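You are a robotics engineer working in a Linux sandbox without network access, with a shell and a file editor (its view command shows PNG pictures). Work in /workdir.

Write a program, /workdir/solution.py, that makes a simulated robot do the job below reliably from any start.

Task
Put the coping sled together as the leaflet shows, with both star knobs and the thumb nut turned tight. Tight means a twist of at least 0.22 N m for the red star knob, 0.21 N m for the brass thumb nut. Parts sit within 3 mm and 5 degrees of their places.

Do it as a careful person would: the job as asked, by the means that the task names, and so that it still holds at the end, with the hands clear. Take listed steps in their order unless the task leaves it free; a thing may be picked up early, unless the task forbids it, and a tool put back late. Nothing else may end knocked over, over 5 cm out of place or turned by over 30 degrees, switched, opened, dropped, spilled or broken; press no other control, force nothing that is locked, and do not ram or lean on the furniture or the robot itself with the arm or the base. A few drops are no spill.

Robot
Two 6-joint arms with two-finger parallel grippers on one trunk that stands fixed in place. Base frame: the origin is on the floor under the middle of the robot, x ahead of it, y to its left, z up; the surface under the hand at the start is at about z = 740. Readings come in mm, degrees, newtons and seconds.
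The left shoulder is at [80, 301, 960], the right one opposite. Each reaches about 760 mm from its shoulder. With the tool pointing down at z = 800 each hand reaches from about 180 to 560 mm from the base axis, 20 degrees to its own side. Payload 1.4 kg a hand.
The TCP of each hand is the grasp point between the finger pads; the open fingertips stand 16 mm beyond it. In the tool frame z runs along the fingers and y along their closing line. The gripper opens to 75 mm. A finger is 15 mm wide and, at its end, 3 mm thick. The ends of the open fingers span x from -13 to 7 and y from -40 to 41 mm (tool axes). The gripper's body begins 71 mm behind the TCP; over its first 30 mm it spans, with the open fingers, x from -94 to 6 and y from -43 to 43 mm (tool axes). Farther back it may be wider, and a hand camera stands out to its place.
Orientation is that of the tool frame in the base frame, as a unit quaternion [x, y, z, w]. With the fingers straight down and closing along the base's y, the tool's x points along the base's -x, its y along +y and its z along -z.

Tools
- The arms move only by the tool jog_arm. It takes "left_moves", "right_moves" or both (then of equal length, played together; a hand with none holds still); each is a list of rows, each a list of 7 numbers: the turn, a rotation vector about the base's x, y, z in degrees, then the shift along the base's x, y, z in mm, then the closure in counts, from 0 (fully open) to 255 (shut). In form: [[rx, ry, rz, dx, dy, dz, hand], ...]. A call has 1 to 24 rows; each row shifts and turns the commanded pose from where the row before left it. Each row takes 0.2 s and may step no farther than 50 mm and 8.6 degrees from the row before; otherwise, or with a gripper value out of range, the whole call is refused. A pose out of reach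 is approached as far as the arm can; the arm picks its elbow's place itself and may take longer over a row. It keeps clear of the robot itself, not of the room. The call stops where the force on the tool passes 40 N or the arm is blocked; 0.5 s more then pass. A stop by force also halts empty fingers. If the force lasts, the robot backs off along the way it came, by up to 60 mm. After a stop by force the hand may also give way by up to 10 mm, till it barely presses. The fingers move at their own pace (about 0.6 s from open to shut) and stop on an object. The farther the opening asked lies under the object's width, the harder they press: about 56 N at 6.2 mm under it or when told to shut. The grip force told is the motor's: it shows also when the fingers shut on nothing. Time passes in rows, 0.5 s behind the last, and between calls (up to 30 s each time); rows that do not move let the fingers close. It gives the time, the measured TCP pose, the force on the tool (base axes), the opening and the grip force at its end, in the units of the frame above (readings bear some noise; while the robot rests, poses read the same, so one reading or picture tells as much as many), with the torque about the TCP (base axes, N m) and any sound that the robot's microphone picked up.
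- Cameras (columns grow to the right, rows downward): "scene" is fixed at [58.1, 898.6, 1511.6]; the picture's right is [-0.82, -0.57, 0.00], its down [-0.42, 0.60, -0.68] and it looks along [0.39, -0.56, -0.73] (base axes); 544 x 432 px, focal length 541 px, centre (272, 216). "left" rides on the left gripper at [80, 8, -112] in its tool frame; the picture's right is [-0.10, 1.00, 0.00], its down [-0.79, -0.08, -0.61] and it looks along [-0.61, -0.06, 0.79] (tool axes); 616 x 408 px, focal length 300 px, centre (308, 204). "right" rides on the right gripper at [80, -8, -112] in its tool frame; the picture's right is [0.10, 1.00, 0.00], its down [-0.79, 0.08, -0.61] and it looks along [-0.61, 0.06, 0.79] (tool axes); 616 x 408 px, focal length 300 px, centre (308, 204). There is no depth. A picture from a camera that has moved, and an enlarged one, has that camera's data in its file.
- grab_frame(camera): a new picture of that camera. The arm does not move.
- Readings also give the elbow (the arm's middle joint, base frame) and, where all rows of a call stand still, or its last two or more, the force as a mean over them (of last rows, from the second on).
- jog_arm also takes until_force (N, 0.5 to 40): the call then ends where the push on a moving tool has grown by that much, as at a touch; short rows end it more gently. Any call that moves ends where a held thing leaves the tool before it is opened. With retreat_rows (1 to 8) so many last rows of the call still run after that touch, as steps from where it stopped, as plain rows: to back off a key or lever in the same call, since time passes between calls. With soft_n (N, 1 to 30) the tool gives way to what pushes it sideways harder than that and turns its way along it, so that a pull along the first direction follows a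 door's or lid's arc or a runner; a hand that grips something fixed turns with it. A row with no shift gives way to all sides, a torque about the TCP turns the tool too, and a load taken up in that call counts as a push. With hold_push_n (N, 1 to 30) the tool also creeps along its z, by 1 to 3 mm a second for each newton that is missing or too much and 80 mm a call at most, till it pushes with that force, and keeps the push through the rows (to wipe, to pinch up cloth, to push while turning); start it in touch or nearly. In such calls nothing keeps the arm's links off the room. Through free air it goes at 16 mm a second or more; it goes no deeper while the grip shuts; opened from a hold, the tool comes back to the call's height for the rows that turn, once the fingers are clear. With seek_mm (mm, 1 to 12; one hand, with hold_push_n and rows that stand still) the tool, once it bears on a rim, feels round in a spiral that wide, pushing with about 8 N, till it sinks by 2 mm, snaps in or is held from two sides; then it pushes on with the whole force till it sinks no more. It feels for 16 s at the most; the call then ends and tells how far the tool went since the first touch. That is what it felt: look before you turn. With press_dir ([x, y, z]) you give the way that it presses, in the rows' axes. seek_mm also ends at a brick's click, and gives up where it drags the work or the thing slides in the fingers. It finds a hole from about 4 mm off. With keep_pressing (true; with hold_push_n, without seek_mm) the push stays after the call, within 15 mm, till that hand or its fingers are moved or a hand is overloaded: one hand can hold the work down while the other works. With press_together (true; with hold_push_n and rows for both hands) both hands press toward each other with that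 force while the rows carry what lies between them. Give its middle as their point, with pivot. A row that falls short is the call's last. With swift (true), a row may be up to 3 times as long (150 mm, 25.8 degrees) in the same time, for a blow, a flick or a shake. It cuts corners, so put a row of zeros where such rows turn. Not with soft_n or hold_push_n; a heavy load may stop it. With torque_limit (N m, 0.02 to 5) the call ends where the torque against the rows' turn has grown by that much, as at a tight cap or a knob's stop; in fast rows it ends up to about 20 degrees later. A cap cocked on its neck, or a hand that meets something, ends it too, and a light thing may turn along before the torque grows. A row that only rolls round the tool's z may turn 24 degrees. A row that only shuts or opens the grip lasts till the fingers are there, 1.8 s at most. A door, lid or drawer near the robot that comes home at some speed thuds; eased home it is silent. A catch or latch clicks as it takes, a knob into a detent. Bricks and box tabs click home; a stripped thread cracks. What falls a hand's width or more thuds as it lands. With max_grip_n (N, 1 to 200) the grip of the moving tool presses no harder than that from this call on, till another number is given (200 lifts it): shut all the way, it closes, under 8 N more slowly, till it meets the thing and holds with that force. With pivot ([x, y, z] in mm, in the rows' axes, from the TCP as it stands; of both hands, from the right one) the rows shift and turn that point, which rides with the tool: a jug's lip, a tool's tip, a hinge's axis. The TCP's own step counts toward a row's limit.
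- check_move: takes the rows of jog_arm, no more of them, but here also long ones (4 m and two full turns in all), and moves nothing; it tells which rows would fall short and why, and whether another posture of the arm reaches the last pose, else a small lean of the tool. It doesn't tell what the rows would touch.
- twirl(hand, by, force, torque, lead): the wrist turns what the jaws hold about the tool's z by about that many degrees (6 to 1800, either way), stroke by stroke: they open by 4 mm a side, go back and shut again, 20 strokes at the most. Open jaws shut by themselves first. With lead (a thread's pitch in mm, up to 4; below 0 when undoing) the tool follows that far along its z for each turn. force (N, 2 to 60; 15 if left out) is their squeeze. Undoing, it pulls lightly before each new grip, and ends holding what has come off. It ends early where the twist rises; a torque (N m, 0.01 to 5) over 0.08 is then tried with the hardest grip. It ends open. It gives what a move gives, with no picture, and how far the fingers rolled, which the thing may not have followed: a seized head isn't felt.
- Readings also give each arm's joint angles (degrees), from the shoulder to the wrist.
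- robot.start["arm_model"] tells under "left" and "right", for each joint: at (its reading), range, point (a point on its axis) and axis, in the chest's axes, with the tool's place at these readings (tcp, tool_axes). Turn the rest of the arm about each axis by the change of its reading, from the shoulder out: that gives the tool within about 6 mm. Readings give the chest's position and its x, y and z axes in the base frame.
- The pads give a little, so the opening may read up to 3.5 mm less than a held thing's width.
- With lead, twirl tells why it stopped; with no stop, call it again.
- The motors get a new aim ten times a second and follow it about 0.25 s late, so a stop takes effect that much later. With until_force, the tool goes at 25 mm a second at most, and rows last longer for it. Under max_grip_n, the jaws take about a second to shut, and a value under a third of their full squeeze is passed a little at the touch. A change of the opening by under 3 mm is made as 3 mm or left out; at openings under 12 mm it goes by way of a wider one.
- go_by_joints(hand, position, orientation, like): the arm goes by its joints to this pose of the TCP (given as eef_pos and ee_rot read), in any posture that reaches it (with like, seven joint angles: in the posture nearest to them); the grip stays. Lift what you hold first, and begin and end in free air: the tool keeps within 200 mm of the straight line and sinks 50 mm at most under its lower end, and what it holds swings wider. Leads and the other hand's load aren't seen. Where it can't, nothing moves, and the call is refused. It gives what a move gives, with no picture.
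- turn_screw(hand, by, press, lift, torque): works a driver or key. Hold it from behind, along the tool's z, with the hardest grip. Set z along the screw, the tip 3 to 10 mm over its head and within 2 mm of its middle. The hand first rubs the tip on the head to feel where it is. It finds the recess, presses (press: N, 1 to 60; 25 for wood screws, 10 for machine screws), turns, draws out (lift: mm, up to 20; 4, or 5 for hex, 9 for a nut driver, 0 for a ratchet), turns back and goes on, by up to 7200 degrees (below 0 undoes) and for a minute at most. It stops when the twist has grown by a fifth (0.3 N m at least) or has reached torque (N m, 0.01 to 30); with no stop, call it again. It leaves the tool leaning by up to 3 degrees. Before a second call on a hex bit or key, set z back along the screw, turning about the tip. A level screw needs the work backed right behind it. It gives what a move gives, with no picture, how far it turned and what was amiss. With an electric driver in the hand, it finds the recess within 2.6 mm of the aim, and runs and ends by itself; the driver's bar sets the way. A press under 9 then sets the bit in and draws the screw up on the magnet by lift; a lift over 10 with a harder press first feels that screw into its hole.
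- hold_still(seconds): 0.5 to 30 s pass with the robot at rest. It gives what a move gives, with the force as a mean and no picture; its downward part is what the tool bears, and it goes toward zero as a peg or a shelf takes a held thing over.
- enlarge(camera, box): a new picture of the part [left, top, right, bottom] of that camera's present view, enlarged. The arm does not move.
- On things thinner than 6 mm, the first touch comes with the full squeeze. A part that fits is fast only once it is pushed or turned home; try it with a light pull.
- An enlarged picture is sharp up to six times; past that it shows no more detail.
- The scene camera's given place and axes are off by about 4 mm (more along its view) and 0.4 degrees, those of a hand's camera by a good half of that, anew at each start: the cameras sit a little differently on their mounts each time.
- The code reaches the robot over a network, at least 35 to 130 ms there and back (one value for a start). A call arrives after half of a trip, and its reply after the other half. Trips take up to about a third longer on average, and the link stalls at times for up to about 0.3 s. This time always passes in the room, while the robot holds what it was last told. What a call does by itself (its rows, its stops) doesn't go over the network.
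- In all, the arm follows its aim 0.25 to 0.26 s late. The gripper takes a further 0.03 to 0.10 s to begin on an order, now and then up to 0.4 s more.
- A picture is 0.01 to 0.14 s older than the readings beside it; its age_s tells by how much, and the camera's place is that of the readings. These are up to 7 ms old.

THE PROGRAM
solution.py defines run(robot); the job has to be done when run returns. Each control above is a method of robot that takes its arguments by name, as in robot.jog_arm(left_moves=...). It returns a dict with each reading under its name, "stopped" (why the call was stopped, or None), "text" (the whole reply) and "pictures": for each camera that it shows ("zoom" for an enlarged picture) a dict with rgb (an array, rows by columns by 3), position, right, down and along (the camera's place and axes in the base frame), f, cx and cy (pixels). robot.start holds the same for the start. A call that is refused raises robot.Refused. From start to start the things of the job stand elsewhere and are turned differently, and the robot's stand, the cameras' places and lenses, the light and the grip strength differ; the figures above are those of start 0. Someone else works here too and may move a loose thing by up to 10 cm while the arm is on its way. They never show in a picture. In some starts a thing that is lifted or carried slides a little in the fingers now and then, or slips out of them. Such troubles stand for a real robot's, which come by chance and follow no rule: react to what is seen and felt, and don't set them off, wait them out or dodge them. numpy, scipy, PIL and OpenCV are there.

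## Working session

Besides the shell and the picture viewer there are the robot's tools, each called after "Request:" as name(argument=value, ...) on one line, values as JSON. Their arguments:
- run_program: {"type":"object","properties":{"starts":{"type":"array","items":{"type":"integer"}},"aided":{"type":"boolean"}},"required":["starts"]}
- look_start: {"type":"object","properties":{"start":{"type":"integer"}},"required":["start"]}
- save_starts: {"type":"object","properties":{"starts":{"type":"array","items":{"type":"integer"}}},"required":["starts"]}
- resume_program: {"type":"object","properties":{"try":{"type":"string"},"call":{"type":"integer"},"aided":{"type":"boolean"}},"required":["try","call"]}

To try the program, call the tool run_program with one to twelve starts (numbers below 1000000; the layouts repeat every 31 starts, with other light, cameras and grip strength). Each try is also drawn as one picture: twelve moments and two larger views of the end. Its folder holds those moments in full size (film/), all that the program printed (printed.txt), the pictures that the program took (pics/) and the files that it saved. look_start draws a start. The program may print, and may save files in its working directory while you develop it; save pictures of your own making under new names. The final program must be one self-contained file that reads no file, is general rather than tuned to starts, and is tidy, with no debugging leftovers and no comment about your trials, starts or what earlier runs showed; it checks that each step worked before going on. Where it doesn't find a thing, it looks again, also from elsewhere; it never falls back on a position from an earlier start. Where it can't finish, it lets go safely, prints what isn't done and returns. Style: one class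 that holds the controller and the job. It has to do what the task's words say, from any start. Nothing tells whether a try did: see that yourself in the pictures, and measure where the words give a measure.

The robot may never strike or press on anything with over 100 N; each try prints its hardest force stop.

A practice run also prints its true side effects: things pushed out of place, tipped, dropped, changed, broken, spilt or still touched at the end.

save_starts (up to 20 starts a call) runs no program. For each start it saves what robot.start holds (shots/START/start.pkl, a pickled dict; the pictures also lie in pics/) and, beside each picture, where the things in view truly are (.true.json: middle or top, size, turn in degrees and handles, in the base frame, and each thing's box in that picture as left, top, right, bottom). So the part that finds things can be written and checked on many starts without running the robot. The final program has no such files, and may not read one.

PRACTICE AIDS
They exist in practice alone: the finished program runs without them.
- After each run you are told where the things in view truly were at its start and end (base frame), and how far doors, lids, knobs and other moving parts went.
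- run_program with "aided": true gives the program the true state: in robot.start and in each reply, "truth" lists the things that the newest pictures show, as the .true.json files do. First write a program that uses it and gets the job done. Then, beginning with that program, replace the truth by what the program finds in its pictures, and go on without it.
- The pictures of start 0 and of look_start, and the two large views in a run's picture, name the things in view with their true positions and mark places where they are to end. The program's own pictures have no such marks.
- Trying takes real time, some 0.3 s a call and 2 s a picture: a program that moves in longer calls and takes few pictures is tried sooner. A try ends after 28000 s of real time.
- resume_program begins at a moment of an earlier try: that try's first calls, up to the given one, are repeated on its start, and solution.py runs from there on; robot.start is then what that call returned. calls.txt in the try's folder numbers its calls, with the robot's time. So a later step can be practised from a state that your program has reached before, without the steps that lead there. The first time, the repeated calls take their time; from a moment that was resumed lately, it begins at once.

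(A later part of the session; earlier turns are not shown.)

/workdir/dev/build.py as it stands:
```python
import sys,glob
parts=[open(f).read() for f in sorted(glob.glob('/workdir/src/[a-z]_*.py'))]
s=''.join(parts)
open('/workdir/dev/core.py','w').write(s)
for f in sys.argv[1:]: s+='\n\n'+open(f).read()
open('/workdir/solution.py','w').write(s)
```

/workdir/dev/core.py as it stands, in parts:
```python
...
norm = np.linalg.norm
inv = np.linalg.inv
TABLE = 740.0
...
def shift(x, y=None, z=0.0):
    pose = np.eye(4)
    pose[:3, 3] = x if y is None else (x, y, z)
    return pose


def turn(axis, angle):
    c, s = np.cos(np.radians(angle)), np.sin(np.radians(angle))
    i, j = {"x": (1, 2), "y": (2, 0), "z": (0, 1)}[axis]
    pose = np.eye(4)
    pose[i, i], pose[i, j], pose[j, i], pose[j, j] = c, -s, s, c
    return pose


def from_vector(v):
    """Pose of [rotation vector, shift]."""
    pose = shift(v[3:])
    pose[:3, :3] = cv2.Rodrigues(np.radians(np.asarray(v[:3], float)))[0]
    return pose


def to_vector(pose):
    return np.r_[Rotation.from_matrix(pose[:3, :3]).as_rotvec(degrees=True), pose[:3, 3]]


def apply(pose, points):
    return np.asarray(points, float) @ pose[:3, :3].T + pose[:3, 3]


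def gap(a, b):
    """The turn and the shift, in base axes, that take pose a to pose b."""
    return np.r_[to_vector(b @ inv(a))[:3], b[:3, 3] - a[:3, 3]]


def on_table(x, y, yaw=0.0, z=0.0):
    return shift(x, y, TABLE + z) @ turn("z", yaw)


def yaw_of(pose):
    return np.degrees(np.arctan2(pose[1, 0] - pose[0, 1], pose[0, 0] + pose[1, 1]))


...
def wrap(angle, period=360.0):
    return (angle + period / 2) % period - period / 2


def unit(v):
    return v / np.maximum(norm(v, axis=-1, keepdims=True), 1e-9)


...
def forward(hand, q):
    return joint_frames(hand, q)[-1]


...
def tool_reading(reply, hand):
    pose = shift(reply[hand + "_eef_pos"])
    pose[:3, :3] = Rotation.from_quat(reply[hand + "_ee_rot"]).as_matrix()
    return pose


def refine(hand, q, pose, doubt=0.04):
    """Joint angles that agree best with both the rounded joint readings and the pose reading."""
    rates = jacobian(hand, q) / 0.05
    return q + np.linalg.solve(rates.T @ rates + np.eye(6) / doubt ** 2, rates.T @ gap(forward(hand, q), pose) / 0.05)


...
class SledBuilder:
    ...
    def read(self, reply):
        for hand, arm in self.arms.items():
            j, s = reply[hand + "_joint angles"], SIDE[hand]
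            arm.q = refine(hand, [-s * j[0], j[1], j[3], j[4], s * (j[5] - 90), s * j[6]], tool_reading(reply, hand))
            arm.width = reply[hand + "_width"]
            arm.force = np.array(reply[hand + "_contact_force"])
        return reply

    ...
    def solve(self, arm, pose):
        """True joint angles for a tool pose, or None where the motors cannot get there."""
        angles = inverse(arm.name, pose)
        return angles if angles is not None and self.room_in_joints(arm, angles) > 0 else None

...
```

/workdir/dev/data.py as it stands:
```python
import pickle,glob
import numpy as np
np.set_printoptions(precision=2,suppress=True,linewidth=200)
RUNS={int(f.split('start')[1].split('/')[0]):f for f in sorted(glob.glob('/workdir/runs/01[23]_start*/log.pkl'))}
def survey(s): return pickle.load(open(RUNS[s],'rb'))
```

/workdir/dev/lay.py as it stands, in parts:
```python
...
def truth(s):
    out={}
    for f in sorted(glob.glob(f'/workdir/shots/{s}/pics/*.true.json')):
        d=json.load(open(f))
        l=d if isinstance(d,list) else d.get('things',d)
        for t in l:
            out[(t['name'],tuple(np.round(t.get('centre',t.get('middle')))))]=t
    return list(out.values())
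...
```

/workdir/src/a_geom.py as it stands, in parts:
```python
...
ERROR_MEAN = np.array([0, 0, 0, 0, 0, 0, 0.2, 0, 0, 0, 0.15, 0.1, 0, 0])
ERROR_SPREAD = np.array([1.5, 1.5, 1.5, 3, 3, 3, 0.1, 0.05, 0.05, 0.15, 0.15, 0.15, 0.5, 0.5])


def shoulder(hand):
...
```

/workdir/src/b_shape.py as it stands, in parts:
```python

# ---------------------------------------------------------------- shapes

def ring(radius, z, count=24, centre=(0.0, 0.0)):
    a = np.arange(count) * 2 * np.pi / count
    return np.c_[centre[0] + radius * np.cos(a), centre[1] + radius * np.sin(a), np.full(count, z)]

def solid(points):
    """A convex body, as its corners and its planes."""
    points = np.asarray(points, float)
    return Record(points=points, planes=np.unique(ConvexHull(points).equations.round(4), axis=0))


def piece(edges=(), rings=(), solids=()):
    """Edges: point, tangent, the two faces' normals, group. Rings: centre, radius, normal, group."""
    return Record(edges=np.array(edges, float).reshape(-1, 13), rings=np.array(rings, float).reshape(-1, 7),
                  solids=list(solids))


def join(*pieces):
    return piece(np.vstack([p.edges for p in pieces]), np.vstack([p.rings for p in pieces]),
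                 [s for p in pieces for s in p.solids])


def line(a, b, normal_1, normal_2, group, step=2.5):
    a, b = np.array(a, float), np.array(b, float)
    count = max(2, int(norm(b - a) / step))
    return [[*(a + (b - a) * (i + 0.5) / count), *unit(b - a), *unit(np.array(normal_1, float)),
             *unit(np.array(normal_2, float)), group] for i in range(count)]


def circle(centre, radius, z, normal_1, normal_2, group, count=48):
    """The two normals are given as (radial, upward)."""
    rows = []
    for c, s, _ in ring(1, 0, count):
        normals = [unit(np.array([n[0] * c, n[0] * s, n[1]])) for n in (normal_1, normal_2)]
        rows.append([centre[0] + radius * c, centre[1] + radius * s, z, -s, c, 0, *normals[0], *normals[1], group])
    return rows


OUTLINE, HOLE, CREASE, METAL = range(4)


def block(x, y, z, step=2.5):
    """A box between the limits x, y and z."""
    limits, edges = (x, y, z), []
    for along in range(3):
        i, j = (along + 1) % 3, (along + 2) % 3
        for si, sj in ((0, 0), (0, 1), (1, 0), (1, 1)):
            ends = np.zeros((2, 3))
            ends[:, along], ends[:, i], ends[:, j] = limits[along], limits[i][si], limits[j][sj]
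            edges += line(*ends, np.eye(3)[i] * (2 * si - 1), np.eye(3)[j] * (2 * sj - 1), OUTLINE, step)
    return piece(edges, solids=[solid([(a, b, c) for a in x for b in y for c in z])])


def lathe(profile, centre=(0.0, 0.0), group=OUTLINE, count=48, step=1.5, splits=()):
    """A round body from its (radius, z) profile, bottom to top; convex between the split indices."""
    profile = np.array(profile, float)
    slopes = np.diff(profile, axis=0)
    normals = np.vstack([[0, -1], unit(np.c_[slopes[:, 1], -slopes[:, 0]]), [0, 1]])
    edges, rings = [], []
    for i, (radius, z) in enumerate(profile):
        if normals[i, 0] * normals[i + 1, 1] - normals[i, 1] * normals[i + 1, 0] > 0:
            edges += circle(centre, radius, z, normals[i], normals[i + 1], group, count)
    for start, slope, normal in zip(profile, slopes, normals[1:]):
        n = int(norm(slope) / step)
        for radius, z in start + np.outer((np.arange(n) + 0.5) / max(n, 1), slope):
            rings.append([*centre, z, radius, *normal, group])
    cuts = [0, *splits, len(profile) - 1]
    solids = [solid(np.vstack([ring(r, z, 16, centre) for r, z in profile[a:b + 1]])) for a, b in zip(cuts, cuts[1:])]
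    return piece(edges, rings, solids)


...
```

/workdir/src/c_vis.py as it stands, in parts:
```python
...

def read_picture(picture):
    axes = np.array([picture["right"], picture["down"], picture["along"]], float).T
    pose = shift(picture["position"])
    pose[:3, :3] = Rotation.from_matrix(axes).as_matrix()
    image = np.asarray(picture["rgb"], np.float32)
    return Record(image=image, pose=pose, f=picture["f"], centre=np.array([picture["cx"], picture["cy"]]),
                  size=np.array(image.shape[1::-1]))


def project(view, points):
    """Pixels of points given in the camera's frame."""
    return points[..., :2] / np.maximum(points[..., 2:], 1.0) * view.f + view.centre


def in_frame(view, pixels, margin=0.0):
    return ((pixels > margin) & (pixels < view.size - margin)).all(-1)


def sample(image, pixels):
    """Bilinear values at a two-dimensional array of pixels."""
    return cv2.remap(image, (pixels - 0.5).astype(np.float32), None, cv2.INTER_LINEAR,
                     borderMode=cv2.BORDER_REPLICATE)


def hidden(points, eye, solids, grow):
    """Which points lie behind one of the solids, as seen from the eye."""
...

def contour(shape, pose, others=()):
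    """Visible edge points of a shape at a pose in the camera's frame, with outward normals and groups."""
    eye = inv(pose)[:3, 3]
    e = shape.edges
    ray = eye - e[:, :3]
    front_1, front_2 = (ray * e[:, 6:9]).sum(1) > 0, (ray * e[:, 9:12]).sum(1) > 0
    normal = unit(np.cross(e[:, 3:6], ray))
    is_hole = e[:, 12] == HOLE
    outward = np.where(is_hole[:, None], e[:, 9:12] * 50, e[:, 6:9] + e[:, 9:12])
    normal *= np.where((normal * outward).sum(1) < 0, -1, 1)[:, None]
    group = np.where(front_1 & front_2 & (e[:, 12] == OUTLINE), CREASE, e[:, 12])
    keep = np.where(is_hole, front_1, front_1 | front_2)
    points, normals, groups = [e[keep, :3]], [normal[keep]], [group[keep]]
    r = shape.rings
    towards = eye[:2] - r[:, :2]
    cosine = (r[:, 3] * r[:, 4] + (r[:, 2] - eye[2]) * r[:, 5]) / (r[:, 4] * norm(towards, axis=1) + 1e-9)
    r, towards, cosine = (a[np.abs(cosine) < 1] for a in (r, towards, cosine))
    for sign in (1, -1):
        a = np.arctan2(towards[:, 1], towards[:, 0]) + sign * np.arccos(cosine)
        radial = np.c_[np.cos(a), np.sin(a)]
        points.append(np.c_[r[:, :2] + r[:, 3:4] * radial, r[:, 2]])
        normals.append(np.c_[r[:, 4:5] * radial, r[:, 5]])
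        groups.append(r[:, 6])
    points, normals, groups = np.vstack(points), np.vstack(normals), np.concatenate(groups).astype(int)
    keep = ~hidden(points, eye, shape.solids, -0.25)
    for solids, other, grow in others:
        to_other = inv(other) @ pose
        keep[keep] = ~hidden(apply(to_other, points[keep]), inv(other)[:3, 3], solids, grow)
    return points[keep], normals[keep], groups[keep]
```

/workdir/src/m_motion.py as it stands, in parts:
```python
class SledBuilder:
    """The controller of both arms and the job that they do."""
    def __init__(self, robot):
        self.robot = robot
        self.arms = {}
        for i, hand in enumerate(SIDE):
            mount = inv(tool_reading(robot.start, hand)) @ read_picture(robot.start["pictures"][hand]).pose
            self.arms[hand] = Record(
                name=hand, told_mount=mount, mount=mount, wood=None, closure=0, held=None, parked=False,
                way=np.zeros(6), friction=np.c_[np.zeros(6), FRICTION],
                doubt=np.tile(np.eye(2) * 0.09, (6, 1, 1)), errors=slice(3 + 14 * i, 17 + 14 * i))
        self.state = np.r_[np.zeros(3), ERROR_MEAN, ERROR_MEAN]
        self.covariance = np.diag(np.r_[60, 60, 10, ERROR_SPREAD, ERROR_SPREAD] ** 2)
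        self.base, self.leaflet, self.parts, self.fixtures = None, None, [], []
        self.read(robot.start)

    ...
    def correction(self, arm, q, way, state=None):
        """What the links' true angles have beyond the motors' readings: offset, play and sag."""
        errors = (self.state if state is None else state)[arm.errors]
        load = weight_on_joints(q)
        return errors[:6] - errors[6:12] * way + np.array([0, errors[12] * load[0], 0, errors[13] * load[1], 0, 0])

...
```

```bash
cd /workdir; python3 - <<'E'
s=open('src/b_shape.py').read()
a=s.index('def block(');b=s.index('def lathe(')
s=s[:a]+'''def hull(points, step=2.5):
    """A convex body with flat faces."""
    points, edges = np.array(points, float), []
    faces = ConvexHull(points)
    for i, corners in enumerate(faces.simplices):
        for k, j in enumerate(faces.neighbors[i]):
            if j > i and norm(faces.equations[i] - faces.equations[j]) > 1e-3:
                edges += line(*points[np.delete(corners, k)], faces.equations[i, :3], faces.equations[j, :3], step)
    return piece(edges, solids=[solid(points)])


def block(x, y, z, chamfer=0.0, step=2.5):
    """A box between the limits x, y and z."""
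    corners = np.array([(a, b, c) for a in x for b in y for c in z], float)
    inward = np.sign(corners.mean(0) - corners) * chamfer
    return hull(np.vstack([corners + inward * (1 - axis) for axis in np.eye(3)]), step)


'''+s[b:]
a=s.index('def line(');b=s.index('def circle(')
s=s[:a]+'''def line(a, b, normal_1, normal_2, step):
    count = int(norm(b - a) / step + 0.3)
    return [[*(a + (b - a) * (i + 0.5) / count), *unit(b - a), *normal_1, *normal_2, OUTLINE] for i in range(count)]


'''+s[b:]
s=s.replace('''OUTLINE, HOLE, CREASE, METAL = range(4)


''','').replace('''# ---------------------------------------------------------------- shapes
''','''# ---------------------------------------------------------------- shapes

OUTLINE, HOLE, METAL = range(3)

''')
s=s.replace('''    return Record(points=points, planes=np.unique(ConvexHull(points).equations.round(4), axis=0))''','''    faces = ConvexHull(points)
    return Record(points=points[faces.vertices], planes=np.unique(faces.equations.round(4), axis=0))


def moved(bodies, pose):
    """Copies of convex bodies at a pose."""
    return [Record(points=apply(pose, body.points), planes=body.planes @ inv(pose)) for body in bodies]''')
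open('src/b_shape.py','w').write(s)
s=open('src/c_vis.py').read()
a=s.index('def contour(')
s=s[:a]+'''def contour(shape, pose, blockers=()):
    """Visible edge points of a shape, with outward normals and groups; pose and blockers in the camera's frame."""
    eye = inv(pose)[:3, 3]
    e = shape.edges
    ray = eye - e[:, :3]
    front_1, front_2 = (ray * e[:, 6:9]).sum(1) > 0, (ray * e[:, 9:12]).sum(1) > 0
    is_hole = e[:, 12] == HOLE
    keep = np.where(is_hole, front_1, front_1 != front_2)
    e, normal = e[keep], unit(np.cross(e[keep, 3:6], ray[keep]))
    outward = e[:, 9:12] + e[:, 6:9] * ~is_hole[keep, None]
    normal *= np.where((normal * outward).sum(1) < 0, -1, 1)[:, None]
    points, normals, groups = [e[:, :3]], [normal], [e[:, 12]]
    r = shape.rings
    towards = eye[:2] - r[:, :2]
    cosine = (r[:, 3] * r[:, 4] + (r[:, 2] - eye[2]) * r[:, 5]) / (r[:, 4] * norm(towards, axis=1) + 1e-9)
    r, towards, cosine = (a[np.abs(cosine) < 1] for a in (r, towards, cosine))
    for sign in (1, -1):
        a = np.arctan2(towards[:, 1], towards[:, 0]) + sign * np.arccos(cosine)
        radial = np.c_[np.cos(a), np.sin(a)]
        points.append(np.c_[r[:, :2] + r[:, 3:4] * radial, r[:, 2]])
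        normals.append(np.c_[r[:, 4:5] * radial, r[:, 5]])
        groups.append(r[:, 6])
    points, normals, groups = np.vstack(points), np.vstack(normals), np.concatenate(groups).astype(int)
    keep = ~hidden(points + 0.3 * normals * (groups != HOLE)[:, None], eye, shape.solids, -0.1)
    keep[keep] = ~hidden(apply(pose, points[keep]), np.zeros(3), blockers, 1.5)
    return points[keep], normals[keep], groups[keep]


def colour_mask(name, rgb):
    """Which colours, given as shares of the table's colour, belong to a class."""
    logs = np.log(rgb + 0.04)
    features = (logs[..., 0] - logs[..., 1], logs[..., 1] - logs[..., 2], logs.max(-1))
    return np.all([(f > low) & (f < high) for f, (low, high) in zip(features, COLOURS[name])], axis=0)


def find_edges(view, pixels, outward, reach, colour, outline):
    """Along each normal: the offset of the likeliest edge, and how far to trust it."""
    step = max(0.5, reach / 12)
    offsets = np.arange(-int(reach / step) - 5, int(reach / step) + 6) * step
    image = cv2.GaussianBlur(view.image, (0, 0), max(0.6, 0.8 * step))
    across = pixels[:, None] + offsets[None, :, None] * outward[:, None]
    sideways = outward[:, None, ::-1] * (1.2, -1.2)
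    profile = sum(sample(image, across + k * sideways) for k in (-1, 0, 1)) / 3
    slope = norm(profile[:, 2:] - profile[:, :-2], axis=2) / (2 * step)
    low, middle, high = slope[:, 3:-5], slope[:, 4:-4], slope[:, 5:-3]
    inside = colour_mask(colour, profile)
    fitting = np.where(outline[:, None], 0.12 + 0.44 * (inside[:, :-10] | inside[:, 2:-8]) * (2.0 - inside[:, 10:]), 1)
    trust = np.minimum(middle * max(step, 1) / (0.02 + 0.05 * profile[:, 5:-5].mean(2)), 1) * fitting
    score = trust * middle ** 0.5 * ((middle >= low) & (middle >= high)) * np.exp(-(offsets[5:-5] / reach) ** 2)
    best = np.arange(len(pixels)), score.argmax(1)
    peak = 0.5 * (low[best] - high[best]) / np.minimum(low[best] - 2 * middle[best] + high[best], -1e-6)
    return offsets[5:-5][best[1]] + step * peak.clip(-1, 1), trust[best] * (score[best] > 0)


def fit(shape, colour, views, prior, spread, blockers=(), reach=6.0, start=None):
    """Fits a shape's edges to views from one camera place, with a Gaussian prior on its pose in that camera.

    Gives the pose, its covariance, the share of the outline that agrees with it and the number of those points.
    """
    pose, firmness = prior if start is None else start, inv(spread)
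    information, agreeing, total = firmness, 0, 0
    for reach in [*np.geomspace(reach, 1.0, int(np.log(reach) / 0.45) + 2), 0.8]:
        points, normals, groups = contour(shape, pose, blockers)
        matches = []
        for view in views:
            seen = apply(pose, points)
            pixels = project(view, seen)
            keep = in_frame(view, pixels, 3) & (seen[:, 2] > 20) & ((groups == OUTLINE) | (reach < 2.5))
            if keep.any():
                scale = view.f / np.median(seen[keep, 2])
                outward = unit((normals[keep] @ pose[:3, :3].T)[:, :2])
                outline = groups[keep] == OUTLINE
                offset, trust = find_edges(view, pixels[keep], outward, max(2.0, reach * scale), colour, outline)
                edge = (pixels[keep] + offset[:, None] * outward - view.centre) / view.f
                planes = np.c_[outward, -(outward * edge).sum(1)]
                noise = np.full(len(trust), np.hypot(0.35 / scale, reach / 7))
                matches.append(np.c_[points[keep], unit(planes), trust, noise, outline])
        if not matches:
            break
        points, planes, (trust, noise, outline) = (m := np.vstack(matches))[:, :3], m[:, 3:6], m[:, 6:].T
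        for _ in range(3):
            miss = (apply(pose, points) * planes).sum(1)
            local = planes @ pose[:3, :3]
            rates = np.c_[np.radians(np.cross(points, local)), local]
            weight = trust / (1 + (miss / noise) ** 2 / 2) / (2 * noise) ** 2
            information = rates.T * weight @ rates + firmness
            pull = rates.T @ (weight * miss) + firmness @ to_vector(inv(prior) @ pose)
            pose = pose @ from_vector(-np.linalg.solve(information, pull))
        agreeing, total = ((np.abs(miss) < 2.5 * noise) & (trust > 0.45) & (outline > 0)).sum(), outline.sum()
    return Record(pose=pose, spread=inv(information), share=agreeing / max(total, 1), count=agreeing)
'''
s=s.replace('''def in_frame(''','''def on_plane(view, camera, pixels, height):
    """Where the rays through pixels meet a level plane above the table; far away if they do not."""
    rays = np.c_[(pixels - view.centre) / view.f, np.ones(len(pixels))] @ camera[:3, :3].T
    return camera[:3, 3] + rays * (TABLE + height - camera[2, 3]) / np.minimum(rays[:, 2:], -1e-3)


def in_frame(''')
s+='''

def silhouette(view, bodies, grow=0):
    """The pixels that convex bodies in the camera's frame cover."""
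    mask = np.zeros(view.size[::-1], np.uint8)
    for body in bodies:
        points = body.points[body.points[:, 2] > 5]
        if len(points) > 2:
            corners = cv2.convexHull(((project(view, points).clip(-4000, 4000) - 0.5) * 8).astype(np.int32))
            cv2.fillConvexPoly(mask, corners, 1, shift=3)
    return cv2.dilate(mask, np.ones((2 * grow + 1,) * 2, np.uint8)) > 0
'''
open('src/c_vis.py','w').write(s)
E
cat > src/d_models.py <<'E'


# ---------------------------------------------------------------- the things of the job

# Limits of log(red / green), log(green / blue) and log(brightest), all relative to the table's wood.
COLOURS = {
    "wood": ((-0.05, 0.06), (-0.07, 0.09), (-0.9, 0.6)),
    "green": ((-2, -0.22), (-0.3, 0.3), (-2.2, 0.1)),
    "dark": ((-0.3, 0.15), (-0.6, 0.1), (-4, -0.95)),
}

STUDS = {"A": (-95, -10, 74), "B": (0, -10, 74), "C": (80, -20, 94)}
PINS = [(-95, -48), (-95, 28), (0, -48), (0, 28), (-60, 61), (60, 61)]


def base_shape(p=(12, 0.5, 74, 94, 3.8, 0.9, 24, 3.0, 1.2)):
    pieces = [block((-125, 125), (-75, 75), (0, p[0]), p[1], 4)]
    for x, y, top in STUDS.values():
        top = p[2] if top < 80 else p[3]
        pieces.append(lathe([(p[4], top - 16), (p[4], top - p[5]), (p[4] - p[5], top)], (x, y), METAL, 16, 2.2))
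        pieces[-1].edges = pieces[-1].edges[pieces[-1].edges[:, 2] > top - 5]
        pieces[-1].solids = lathe([(4, 12), (4, top - 17), (p[4] - 1, top)], (x, y)).solids
    for centre in PINS:
        pieces.append(lathe([(p[7], 12), (p[7], p[6] - p[8]), (p[7] - p[8], p[6])], centre, METAL, 12, 99))
        pieces[-1].edges = pieces[-1].edges[pieces[-1].edges[:, 2] > 20]
    return join(*pieces)


def finger(side, half, p=(6.5, 16, 2.6, -5, 6.7, -12, -28, 24, -50, 0.7)):
    """One finger, with its inner face that far from the middle."""
    tip = [(p[0], 0, p[1] - p[9]), (p[0] - p[9], 0, p[1]), (p[3], 0, p[1]), (p[0] - p[9], p[2], p[1] - p[9]), (p[3], p[2], p[1] - p[9])]
    waist = [(x, y, p[5]) for x in (p[0], p[6]) for y in (0, p[4])]
    root = [(x, y, z) for x, z in ((p[0], p[8]), (p[0], -66), (-57, -48), (-57, -66)) for y in (2.5, p[7])]
    return [hull((np.array(points) + (0, half, 0)) * (1, side, 1), 1.5) for points in (tip + waist, waist + root)]


FINGERS = {side: [body for part in finger(side, 0) for body in part.solids]
           + block((-94, -57), sorted((0, side * 22)), (-66, -46)).solids for side in (1, -1)}
HOUSING = block((-94, 8), (-48, 48), (-101, -57)).solids


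def hand_solids(opening):
    return HOUSING + [body for side in (1, -1) for body in moved(FINGERS[side], shift(0, side * opening / 2))]
E
cat > dev/vv.py <<'E'
import os;os.system('python3 /workdir/dev/build.py >/dev/null; true') if 0 else None
import glob
exec(''.join(open(f).read() for f in sorted(glob.glob('/workdir/src/[a-z]_*.py'))))
import pickle,json,time
from PIL import Image
from data import *
def load(path):
    d=json.load(open(path+'.json'));d['rgb']=np.array(Image.open(path+'.png').convert('RGB'));return nview(d)
def woodof(im):
    c=im.reshape(-1,3)[::7]+1;a=c[:,0]/c[:,1];b=c[:,1]/c[:,2];m=(a>1.0)&(a<1.35)&(b>1.12)&(b<1.55)&(c[:,1]>90)
    return np.median(c[m],0)
def nview(pic,wood=None):
    v=read_picture(pic);v.raw=v.image.astype(np.uint8);v.image=v.image/(woodof(v.image) if wood is None else wood).astype(np.float32);return v
def draw(view,shape,pose,k=1,blockers=(),im=None):
    if im is None: im=cv2.resize(view.raw,None,fx=k,fy=k,interpolation=cv2.INTER_CUBIC)
    P,N,G=contour(shape,pose,blockers)
    for u,g in zip(project(view,apply(pose,P))*k,G):
        if abs(u).max()<1e4: cv2.circle(im,(int((u[0]-.5)*16),int((u[1]-.5)*16)),14,[(0,255,0),(255,255,0),(255,0,255)][g],-1,cv2.LINE_AA,4)
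    return im
def save(ims,cols=3,f='/tmp/m.png',k=1):
    H=max(i.shape[0] for i in ims);W=max(i.shape[1] for i in ims)
    M=np.zeros((H*((len(ims)+cols-1)//cols),W*cols,3),np.uint8)
    for i,im in enumerate(ims): M[i//cols*H:i//cols*H+im.shape[0],i%cols*W:i%cols*W+im.shape[1]]=im
    if k!=1: M=cv2.resize(M,None,fx=k,fy=k,interpolation=cv2.INTER_AREA)
    cv2.imwrite(f,M[...,::-1])
def tune(items,make,p0,sig,colour,rounds=4,reach=1.5,spread=(2,2,2,5,5,5)):
    """items: [views,pose,blockers,(extra)]; make(p,item)->shape. Fits shape numbers with the poses free."""
    p=np.array(p0,float);sig=np.array(sig,float);S=np.diag(np.array(spread,float)**2)
    from scipy.spatial import cKDTree
    for r in range(rounds):
        H=np.diag(1/sig**2);g=(p-p0)/sig**2;ms=[];cache={}
        for it in items:
            views,pose,bl=it[:3];key=it[3] if len(it)>3 else 0
            if key not in cache: cache[key]=[make(p+d,key) for d in np.vstack([p*0,np.eye(len(p))*.02])]
            sh=cache[key];f=fit(sh[0],colour,views,pose,S,bl,reach if r else max(reach,3));it[1]=pose=f.pose
            P,N,G=contour(sh[0],pose,bl);D=[]
            for s2 in sh[1:]:
                P2=contour(s2,pose,bl)[0];d,i=cKDTree(P2).query(P);D.append(((P2[i]-P)*N).sum(1)/.02*(d<.2))
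            D=np.array(D).T;J=[];R=[];W=[]
            for v in views:
                X=apply(pose,P);u=project(v,X);ok=in_frame(v,u,3)
                if not ok.any(): continue
                sc=v.f/X[ok,2];n=unit((N[ok]@pose[:3,:3].T)[:,:2]);o,t=find_edges(v,u[ok],n,max(2,reach*np.median(sc)),colour,G[ok]==0)
                nz=np.hypot(.35/sc,.12);R.append(-o/sc);W.append(t/(1+(o/sc/nz)**2/2)/(2*nz)**2);J.append(np.c_[D[ok],np.radians(np.cross(P[ok],N[ok])),N[ok]])
            if not J: continue
            J=np.vstack(J);R=np.concatenate(R);W=np.concatenate(W);n=len(p);A=J.T*W@J;b=J.T@(W*R);A[n:,n:]+=inv(S)
            K=A[:n,n:]@inv(A[n:,n:]);H+=A[:n,:n]-K@A[n:,:n];g+=b[:n]-K@b[n:];ms.append(np.median(abs(R)))
        p=p-np.linalg.solve(H,g).clip(-1.5,1.5)
    print('p',p,'\nsd',np.sqrt(np.diag(inv(H))),'med %.3f'%np.median(ms))
    return p
E
cat > dev/f3.py <<'E'
from vv import *
L=pickle.load(open('/workdir/runs/008_start3/log.pkl','rb'))[10:]
items=[]
def mk(p,w): return join(*finger(1,w/2,p),*finger(-1,w/2,p))
p0=np.array((6.5, 16, 2.6, -5, 6.7, -12, -28, 24, -50, 0.7))
for i in (1,3,5):
    v=nview(L[i][0]);M=inv(tool_reading(L[i][1],'right'))@v.pose;items.append([[v],inv(shift(-5.1,.45,5.7)@M),(),L[i][1]['right_width']])
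S=np.diag(np.array([.2,.2,.2,2,2,2])**2)
for s in RUNS:
    T,log,M,_=survey(s)
    for e in log:
        if e['tag']=='fingers':
            v=nview(e['pic']);f=fit(mk(p0,75),'dark',[v],inv(M[e['h']]),S,(),5);items.append([[v],f.pose,(),75.,M[e['h']],f.share])
p=tune(items,mk,p0,[.01,.01,1,2,1,2,3,2,2,.5],'dark',6,spread=(.02,.02,.02,3,3,3))
D=[]
for it in items[3:]:
    f=fit(mk(p,75),'dark',it[0],inv(it[4]),S,(),5);D.append(np.r_[gap(it[4],inv(f.pose)),f.share])
D=np.array(D);print(D.mean(0),D.std(0),D[:,-1])
save([draw(it[0][0],mk(p,it[3]),it[1]) for it in items[:6]])
E
cd dev; python3 f3.py
```

```text
p [  6.5   16.     2.69  -5.8    7.26 -10.07 -25.44  23.76 -50.27  -0.02] 
sd [0.01 0.01 0.04 0.13 0.06 0.09 0.13 0.22 0.56 0.07] med 0.095
[-0.   -0.03 -0.01  0.99  0.26  1.76  0.68] [0.11 0.06 0.08 2.58 1.58 2.22 0.05] [0.72 0.68 0.73 0.68 0.71 0.71 0.66 0.64 0.71 0.71 0.63 0.5  0.56 0.61 0.68 0.7  0.71 0.71 0.72 0.72 0.66 0.71 0.73 0.67]
```

View /tmp/m.png

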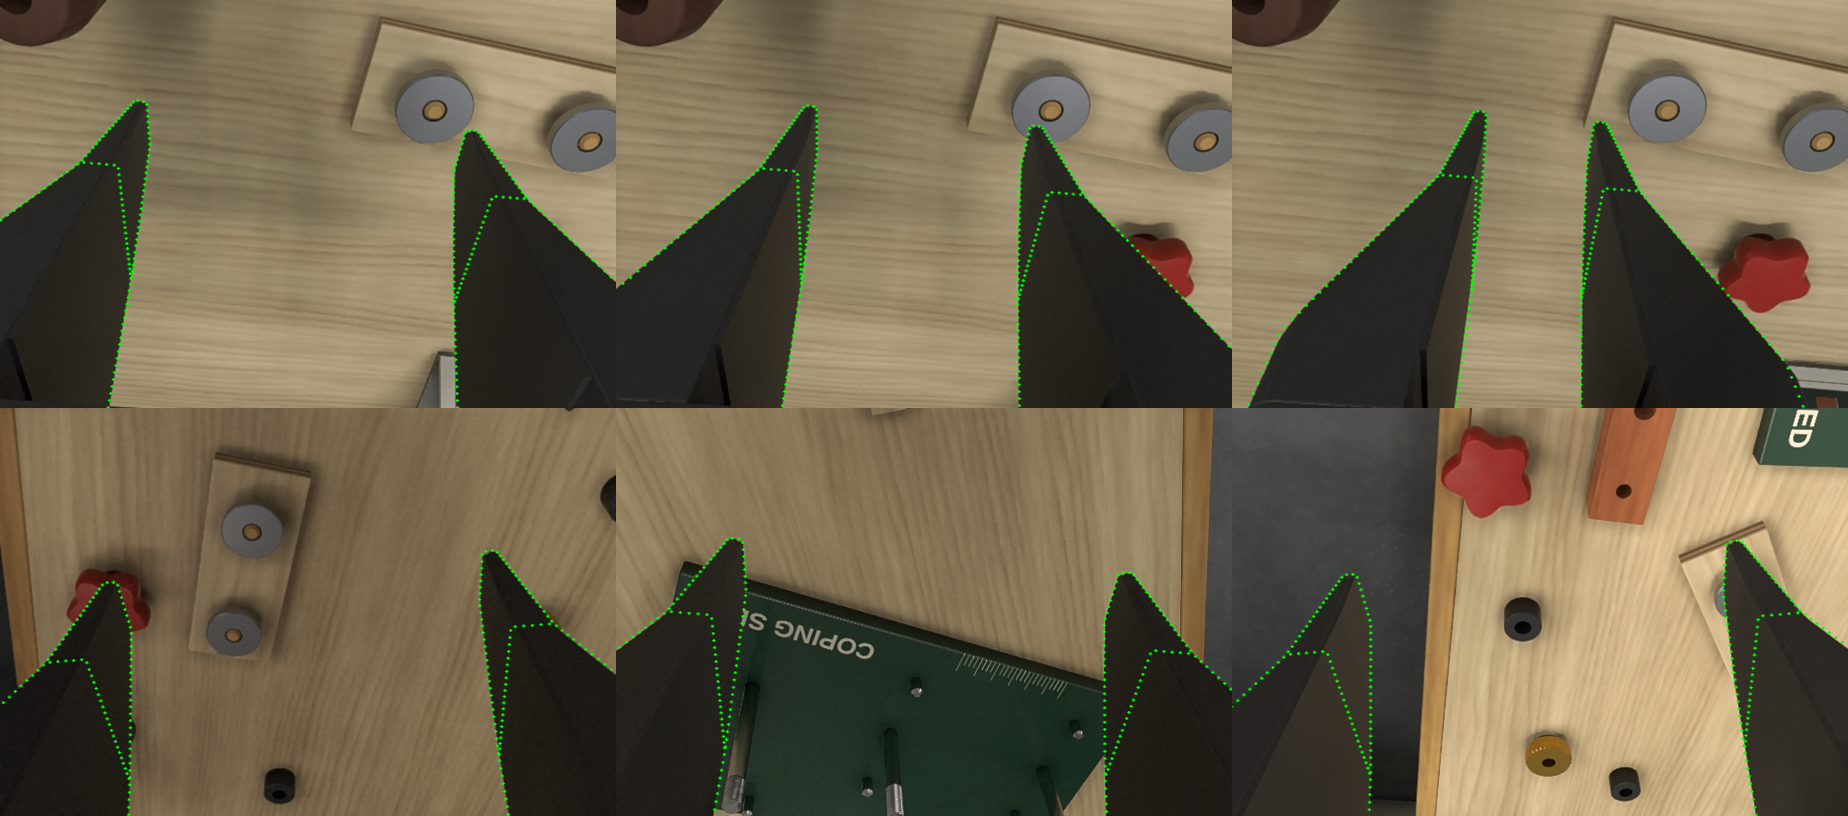

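```bash
cd /workdir; python3 - <<'E'
s=open('src/d_models.py').read()
a=s.index('def finger(')
s=s[:a]+'''def finger(side):
    """A finger's two blades, with its inner face at y = 0."""
    tip = [(x, y, 15) for x in (6, -6.3) for y in (0, 2.7)]
    waist = [(x, y, -11) for x in (6, -26) for y in (0, 7.25)]
    root = [(x, y, z) for x, z in ((6, -51), (6, -67), (-57, -49), (-57, -67)) for y in (2.5, 23.8)]
    return np.array(tip + waist) * (1, side, 1), np.array(waist + root) * (1, side, 1)


BASE = base_shape()
OPEN_FINGERS = join(*[hull(blade + (0, side * 37.5, 0), 1.5) for side in (1, -1) for blade in finger(side)])
FINGERS = {side: [solid(blade) for blade in finger(side)]
           + block((-94, -57), sorted((0, side * 22)), (-67, -47)).solids for side in (1, -1)}
HOUSING = block((-94, 8), (-48, 48), (-101, -57)).solids


def hand_solids(opening):
    return HOUSING + [body for side in (1, -1) for body in moved(FINGERS[side], shift(0, side * opening / 2))]
'''
open('src/d_models.py','w').write(s)
s=open('src/c_vis.py').read()
s=s.replace('''    keep = ~hidden(points + 0.3 * normals * (groups != HOLE)[:, None], eye, shape.solids, -0.1)
''','''    beside = points + 0.3 * normals * (groups != HOLE)[:, None]
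    keep = ~hidden(beside + (beside - eye) * (groups == OUTLINE)[:, None], eye, shape.solids, -0.1)
''')
s+='''

def plan_view(view, camera, mask, height):
    """A mask's values over the grid of the table, at a height; 0 where the view does not show the cell."""
    seen = apply(inv(camera), GRID + (0, 0, height))
    pixels = project(view, seen)
    values = sample(np.where(view.hand, 0, mask).astype(np.float32), pixels)
    return values * (in_frame(view, pixels) & (seen[..., 2] > 20))


def match_base(view, camera):
    """The score and the pose of the best green rectangle of the base's size that has wood around it."""
    green = colour_mask("green", view.image)
    inner = plan_view(view, camera, 2.0 * green - 1, 10)
    outer = plan_view(view, camera, 1.0 * colour_mask("wood", view.image) - green, 10)
    cells = np.mgrid[-36:37, -36:37].transpose(1, 2, 0) * CELL
    best = (-1, None)
    for yaw in range(0, 180, 5):
        beyond = (np.abs(cells @ turn("z", yaw)[:2, :2]) - (125, 75)).max(2)
        inside, around = (beyond < 0).astype(np.float32), ((beyond >= 0) & (beyond < 22)).astype(np.float32)
        score = np.sqrt(cv2.filter2D(inner, -1, inside / inside.sum(), borderType=0).clip(0)
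                        * cv2.filter2D(outer, -1, around / around.sum(), borderType=0).clip(0))
        i, j = np.unravel_index(score.argmax(), score.shape)
        if score[i, j] > best[0]:
            best = score[i, j], on_table(*GRID[i, j, :2], yaw)
    return best
'''
s=s.replace('''def read_picture(''','''CELL = 5.0
GRID = np.stack(np.meshgrid(np.arange(130, 950, CELL), np.arange(-620, 820, CELL), [TABLE], indexing="ij"), -1)[:, :, 0]


def read_picture(''')
open('src/c_vis.py','w').write(s)
E
cat > src/n_sight.py <<'E'

    # ------------------------------------------------------------ sight

    def look(self, arm, at=None, margin=8.0):
        """A picture from a hand's camera, enlarged round some points in that camera's frame if they are given."""
        if at is None:
            picture = self.robot.grab_frame(camera=arm.name)["pictures"][arm.name]
        else:
            lens = arm.lens
            pixels = project(lens, at).clip(0, lens.size)
            need = np.ptp(pixels, axis=0) + 2 * margin * lens.f / at[:, 2].mean()
            size = lens.size * np.clip((need / lens.size).max(), 0.2, 1)
            corner = ((pixels.min(0) + pixels.max(0) - size) / 2).clip(0, lens.size - size)
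            box = [int(edge) for edge in (*corner, *(corner + size))]
            picture = self.robot.enlarge(camera=arm.name, box=box)["pictures"]["zoom"]
        view = read_picture(picture)
        arm.q = refine(arm.name, arm.q, view.pose @ inv(arm.told_mount), 0.3)
        view.arm, view.q, view.way, view.opening = arm, arm.q, arm.way, arm.width
        return view if arm.wood is None else self.develop(view)

    def develop(self, view):
        """Scales a view's colours by the table's and marks what the hand hides."""
        view.image = view.image / view.arm.wood
        view.fingers = moved(hand_solids(view.opening), inv(view.arm.mount))
        view.hand = silhouette(view, view.fingers, int(view.f / 90))
        return view

    def camera(self, view, state=None):
        angles = view.q + self.correction(view.arm, view.q, view.way, state)
        return forward(view.arm.name, angles) @ view.arm.mount

    def expect(self, view, pose=None):
        """A pose (or the base's) in a view's camera, how the state moves it there, and its covariance."""
        def seen(state):
            return inv(self.camera(view, state)) @ (on_table(*state[:3]) if pose is None else pose)

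        expected, errors = seen(self.state), view.arm.errors
        rates = np.zeros((6, len(self.state)))
        for i in (0, 1, 2, *range(errors.start, errors.stop)):
            rates[:, i] = to_vector(inv(expected) @ seen(self.state + 0.01 * np.eye(len(self.state))[i])) / 0.01
        joints = rates[:, errors][:, :6]
        return expected, rates, (rates @ self.covariance @ rates.T + joints @ joints.T * 0.1 ** 2
                                 + np.diag([0.1, 0.1, 0.1, 0.3, 0.3, 0.3]) ** 2)

    def blockers(self, view, but=None):
        """The solids of the hand and of the parts, in a view's camera."""
        to_camera, bodies = inv(self.camera(view)), list(view.fingers)
        for part in self.parts:
            if part is not but and (part is view.arm.held or part.pose is not None):
                pose = part.in_camera if part is view.arm.held else to_camera @ self.place_of(part)
                bodies += moved(part.kind.shape.solids, pose)
        return bodies

    def place_of(self, part):
        return self.base_pose() @ part.seat if part.mounted else part.pose

    def base_pose(self):
        return on_table(*self.state[:3])

    def measure_base(self, views, start=None):
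        """Fits the base and corrects the state by it; gives its pose by this camera, or None."""
        expected, rates, spread = self.expect(views[0])
        reach = 12.0 if start is not None else np.clip(3 * np.sqrt(np.trace(spread[3:, 3:])), 4, 15)
        found = fit(BASE, "green", views, expected, spread, self.blockers(views[0]), reach, start)
        if found.share < 0.6 or found.count < 25:
            return None
        gain = self.covariance @ rates.T @ inv(spread)
        self.state = self.state + gain @ to_vector(inv(expected) @ found.pose)
        self.covariance = self.covariance - gain @ (spread - found.spread) @ gain.T
        return self.camera(views[0]) @ found.pose

    def calibrate_mount(self, arm, view):
        """Finds where the camera sits from how the open fingers look."""
        found = fit(OPEN_FINGERS, "dark", [view], inv(arm.told_mount), np.diag([0.1, 0.1, 0.1, 3, 3, 3]) ** 2, (), 6)
        if found.share > 0.7:
            arm.mount = inv(found.pose)
        return found.share > 0.7

    def find_base(self, views):
        """Finds the base in survey views, and with it the errors of both arms."""
        matches = sorted(((*match_base(view, self.camera(view)), view) for view in views), key=lambda m: -m[0])
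        matches = [(inv(self.camera(view)) @ pose, view) for score, pose, view in matches if score > 0.3]
        if not matches:
            return False
        pose = self.camera(matches[0][1]) @ matches[0][0]
        self.state[:3] = *pose[:2, 3], yaw_of(pose)
        self.forget_base(60, 10)
        used = []
        for start, view in matches:
            expected, _, spread = self.expect(view)
            start = start @ turn("z", 180 * (abs(yaw_of(inv(expected) @ start)) > 90))
            known = np.trace(spread[3:, 3:]) < 25
            if known or norm(gap(expected, start)[3:]) < 130:
                if self.measure_base([view], None if known else start) is not None:
                    used.append(view)
        if self.lettering(used, 180) > self.lettering(used, 0):
            self.state[2] += 180
        return all(any(view.arm is arm for view in used) for arm in self.arms.values())

    def forget_base(self, shifted, turned):
        self.covariance[:3], self.covariance[:, :3] = 0, 0
        self.covariance[:3, :3] = np.diag([shifted, shifted, turned]) ** 2

    def lettering(self, views, yaw):
        """How patchy the base looks where its name is printed, were it turned by that yaw."""
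        values = []
        for view in views:
            pixels = project(view, apply(inv(self.camera(view)) @ self.base_pose() @ turn("z", yaw), LETTERING))
            shown = in_frame(view, pixels) & (sample(view.hand.astype(np.float32), pixels) == 0)
            steps = np.abs(np.diff(np.log(sample(view.image, pixels)[..., 0] + 0.04), axis=1))
            values += list(steps[shown[:, 1:] & shown[:, :-1]])
        return np.mean(values) if values else 0.0
E
python3 - <<'E'
s=open('/workdir/src/m_motion.py').read()
s=s.replace('''            mount = inv(tool_reading(robot.start, hand)) @ read_picture(robot.start["pictures"][hand]).pose
''','''            lens = read_picture(robot.start["pictures"][hand])
            mount = inv(tool_reading(robot.start, hand)) @ lens.pose
''').replace("name=hand, told_mount","name=hand, lens=lens, told_mount")
open('/workdir/src/m_motion.py','w').write(s)
s=open('/workdir/src/d_models.py').read()
s=s.replace('''

def base_shape''','''LETTERING = np.array([[(x, y, 12) for x in np.arange(40, 112, 1.5)] for y in (-66, -64, -62, -60)])


def base_shape''')
open('/workdir/src/d_models.py','w').write(s)
s=open('/workdir/src/c_vis.py').read()
s=s.replace('''def colour_mask(''','''def wood_colour(views):
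    """The table's colour in one camera's views."""
    rgb = np.vstack([view.image[::4, ::4].reshape(-1, 3) for view in views]) + 1
    warm, yellow = rgb[:, 0] / rgb[:, 1], rgb[:, 1] / rgb[:, 2]
    bright = rgb[:, 1] > 0.6 * np.percentile(rgb[:, 1], 90)
    return np.median(rgb[bright & (warm > 0.97) & (warm < 1.35) & (yellow > 1.12) & (yellow < 1.55)], axis=0)


def colour_mask(''')
open('/workdir/src/c_vis.py','w').write(s)
E
cat >> dev/vv.py <<'E'
def offline(s):
    T,log,M,_=survey(s)
    R=Record(start=pickle.load(open(f'/workdir/shots/{s}/start.pkl','rb')));S=SledBuilder(R);V=[]
    for e in log:
        v=read_picture(e['pic']);v.raw=v.image.astype(np.uint8);a=v.arm=S.arms[e['h']];v.q=refine(a.name,e['q'],v.pose@inv(a.told_mount),.3);v.way=e['way'];v.opening=e['width'];v.tag=e['tag'];V.append(v)
    for a in S.arms.values():
        a.wood=wood_colour([v for v in V if v.arm is a]);z=[v for v in V if v.arm is a and v.tag=='fingers'][0]
        assert S.calibrate_mount(a,S.develop(z))
    V=[S.develop(v) for v in V if v.tag=='survey']
    import lay
    TT={(t['name'],tuple(t['centre'])):t for t in lay.truth(s)+T}
    if s==0: TT[1]=dict(name='brass thumb nut',centre=[677,-15,748],yaw=57)
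    if s==13: TT[1]=dict(name='black spacer',centre=[438,-311,747],yaw=57)
    return S,V,list(TT.values())
E
cat > dev/s1.py <<'E'
from vv import *
ims=[]
for s in sorted(RUNS):
    S,V,T=offline(s);t=time.time();n=[]
    mb=S.measure_base
    def spy(views,start=None):
        r=mb(views,start);n.append(views[0].arm.name[0]+('-' if r is None else '%.1f'%norm(gap(r,S.base_pose())[3:])));return r
    S.measure_base=spy
    ok=S.find_base(V);B=[t for t in T if t['name']=='green sled base'][0]
    print(s,ok,'%.1fs'%(time.time()-t),S.state[:2]-B['centre'][:2],'%.1f'%wrap(S.state[2]-B['yaw']),'%.2f %.2f'%(S.lettering(V,0),S.lettering(V,180)),' '.join(n),np.sqrt(np.diag(S.covariance))[:9])
    if s==9: ims=[draw(v,BASE,inv(S.camera(v))@S.base_pose(),1,v.fingers) for v in V]
save(ims,4,k=.75)
E
cd dev; python3 s1.py
```

```text
0 True 2.2s [ 17.71 -17.11] -2.0 0.25 0.07 l2.2 l0.5 r2.3 r4.1 r0.4 l2.1 r1.8 l0.2 [1.1  1.94 0.27 0.31 0.34 0.51 0.3  0.15 0.2 ]
1 True 2.1s [9.82 8.55] 1.5 0.20 0.07 l0.5 l0.3 r2.1 r0.9 r5.3 l0.7 r2.1 l0.6 [1.18 1.75 0.28 0.28 0.37 0.57 0.3  0.13 0.19]
2 True 2.1s [15.8  24.81] 3.6 0.22 0.06 l0.4 r2.0 r2.2 r4.5 l0.7 l- l1.5 r6.5 [1.6  2.85 0.35 0.29 0.59 0.99 0.56 0.12 0.28]
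3 True 2.1s [5.4  8.26] 1.3 0.17 0.06 l0.4 r0.4 r3.0 r0.8 r2.2 l2.6 l1.0 l2.2 r- [1.24 1.69 0.26 0.23 0.41 0.67 0.32 0.1  0.21]
5 True 2.2s [-1.58 17.05] 2.6 0.29 0.05 r1.4 r0.3 l0.7 r1.6 r- l1.1 l0.3 l0.7 [1.39 1.88 0.33 0.32 0.44 0.66 0.33 0.13 0.25]
6 True 2.2s [ 2.64 18.31] 1.4 0.24 0.05 l0.7 l1.2 l1.3 r1.9 r3.6 l3.0 r3.4 l1.1 l1.3 r1.3 [1.19 2.33 0.28 0.27 0.37 0.62 0.34 0.09 0.18]
8 True 2.2s [-4.2   3.96] 0.4 0.18 0.05 r0.5 r1.1 l1.9 l1.7 r1.1 l2.4 r2.6 l2.9 [1.29 1.81 0.27 0.23 0.46 0.75 0.37 0.1  0.22]
9 True 2.1s [25.98 11.45] 1.4 0.21 0.04 l2.2 l2.5 r0.7 l2.0 r2.2 r- r3.7 l1.2 l2.1 [1.24 2.24 0.27 0.27 0.4  0.66 0.37 0.1  0.2 ]
10 True 2.1s [11.73  1.43] -0.5 0.25 0.07 r1.2 l1.3 r0.7 l0.4 r2.4 l2.6 l0.8 r1.2 [1.33 2.01 0.29 0.24 0.46 0.76 0.39 0.1  0.22]
11 True 2.1s [16.59  0.3 ] -0.5 0.32 0.08 l1.5 l1.1 r0.9 l0.5 r1.3 r4.0 l2.2 r0.8 l3.6 [1.02 1.92 0.25 0.26 0.33 0.52 0.28 0.1  0.15]
13 True 2.1s [4.14 6.53] 1.7 0.23 0.06 l0.1 r0.2 l1.0 r1.0 r1.9 l1.4 r2.5 l1.5 [1.26 1.98 0.27 0.24 0.45 0.76 0.4  0.1  0.22]
15 True 2.1s [-2.01 -2.23] -0.6 0.21 0.06 l0.0 l0.6 l1.3 l0.3 r3.0 r- r1.0 l2.0 r1.3 [1.   2.16 0.3  0.32 0.3  0.45 0.27 0.09 0.14]
```

```bash
cd /workdir; python3 - <<'E'
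s=open('/workdir/src/n_sight.py').read()
s=s.replace('''            self.state[2] += 180
''','''            self.state[2] += 180
        for _ in range(2):
            self.covariance = START_COVARIANCE.copy()
            used = [view for view in used if self.measure_base([view]) is not None]
''')
open('/workdir/src/n_sight.py','w').write(s)
s=open('/workdir/src/m_motion.py').read()
s=s.replace("np.diag(np.r_[60, 60, 10, ERROR_SPREAD, ERROR_SPREAD] ** 2)","START_COVARIANCE.copy()")
open('/workdir/src/m_motion.py','w').write(s)
s=open('/workdir/src/a_geom.py').read()
s=s.replace("0.15, 0.5, 0.5])\n","0.15, 0.5, 0.5])\nSTART_COVARIANCE = np.diag(np.r_[60, 60, 10, ERROR_SPREAD, ERROR_SPREAD] ** 2)\n")
open('/workdir/src/a_geom.py','w').write(s)
E
cd dev; sed -i "s/' '.join(n),np.sqrt(np.diag(S.covariance))\[:9\])/' '.join(n[-8:]),S.state[3:9],S.state[17:23])/" s1.py; python3 s1.py
```

```text
0 True 2.6s [ 15.94 -20.48] -1.9 0.28 0.08 l0.0 l0.6 r0.0 r2.2 r0.3 l0.5 r1.4 l0.1 [-2.59  0.14 -0.75 -3.25 -0.99  1.73] [-2.63 -0.08  0.01  2.24 -1.8   0.75]
1 True 2.6s [ 0.27 -7.34] -0.5 0.26 0.08 l1.0 l0.1 l1.4 r0.1 r2.7 l1.4 r2.6 l0.7 [ 0.28 -0.25 -0.54 -0.15 -2.23 -0.42] [-3.52  1.89 -1.48  3.74  3.74  1.44]
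2 True 2.6s [16.58 20.33] 3.6 0.23 0.06 r5.8 l0.1 r0.2 r0.6 r3.1 l2.1 l0.4 r5.1 [ 3.45  2.27 -5.33  5.46 -1.43  0.35] [ 1.92 -0.72  2.13 -5.85 -2.09  3.67]
3 True 2.7s [4.75 8.45] 1.3 0.18 0.06 l0.0 r0.0 r2.2 r0.6 r1.8 l2.2 l1.4 l1.9 [0.92 0.11 0.45 0.78 1.48 0.92] [ 1.84 -0.03 -0.13 -2.23 -1.99 -1.67]
5 True 2.6s [-1.85 26.31] 3.4 0.28 0.06 l1.1 r0.0 r0.7 l0.0 r0.9 l1.0 l0.4 l0.8 [ 2.2   0.35  0.15  2.47  3.41 -5.29] [ 2.62  2.4  -3.96 -2.3   0.07 -0.58]
6 True 2.7s [ 4.96 24.27] 1.8 0.21 0.05 l0.9 l1.2 r0.1 r2.2 l3.3 l1.0 l0.5 r2.0 [ 1.95  0.92 -1.65  2.59  2.47 -5.66] [ 3.87  0.27  1.96 -4.32 -4.59 -0.04]
8 True 2.7s [-4.56  5.22] 0.4 0.18 0.06 r0.0 r1.2 l0.0 l1.2 r0.8 l2.2 r1.7 l2.1 [ 0.31  0.62 -0.52  2.92  2.32  1.67] [-0.4   1.66 -2.44  3.7   0.23 -1.3 ]
9 True 2.7s [24.68 10.38] 1.5 0.21 0.05 l0.0 l1.1 r0.1 l0.9 r1.7 r1.7 l1.7 l2.9 [ 0.71 -0.28 -0.42 -3.41 -0.48  0.52] [ 1.   -1.53  3.46 -6.82 -2.35  1.29]
10 True 2.8s [13.36  1.15] -0.5 0.26 0.07 r0.0 l0.0 r1.4 l1.2 r2.8 l1.8 l0.9 r1.4 [-0.39  1.56 -2.96 -0.28  1.64 -4.7 ] [-0.02  1.31 -3.01 -0.5  -0.99 -0.05]
11 True 2.7s [17.18  5.01] 0.2 0.31 0.07 l0.9 r0.1 l0.1 r0.8 r3.1 l3.1 r0.8 l2.8 [ 0.22  0.29 -0.87 -2.64  0.9  -2.23] [-2.32  3.07 -5.72  1.86  0.64  5.12]
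13 True 2.6s [5.26 6.65] 1.5 0.23 0.06 l0.0 r0.0 l1.0 r1.1 r1.4 l0.9 r0.4 l1.8 [ 1.36  0.7  -1.29  1.33  0.11 -0.81] [ 0.12  1.9  -3.46  1.29 -0.5   2.53]
15 True 2.5s [-1.24  0.02] -0.4 0.21 0.05 l0.0 l0.5 l1.1 l0.8 r0.1 r1.0 l2.7 r1.8 [-0.17  0.11 -0.54  0.94  0.54  1.6 ] [-3.69  2.19 -1.79  3.14  1.8   3.18]
```

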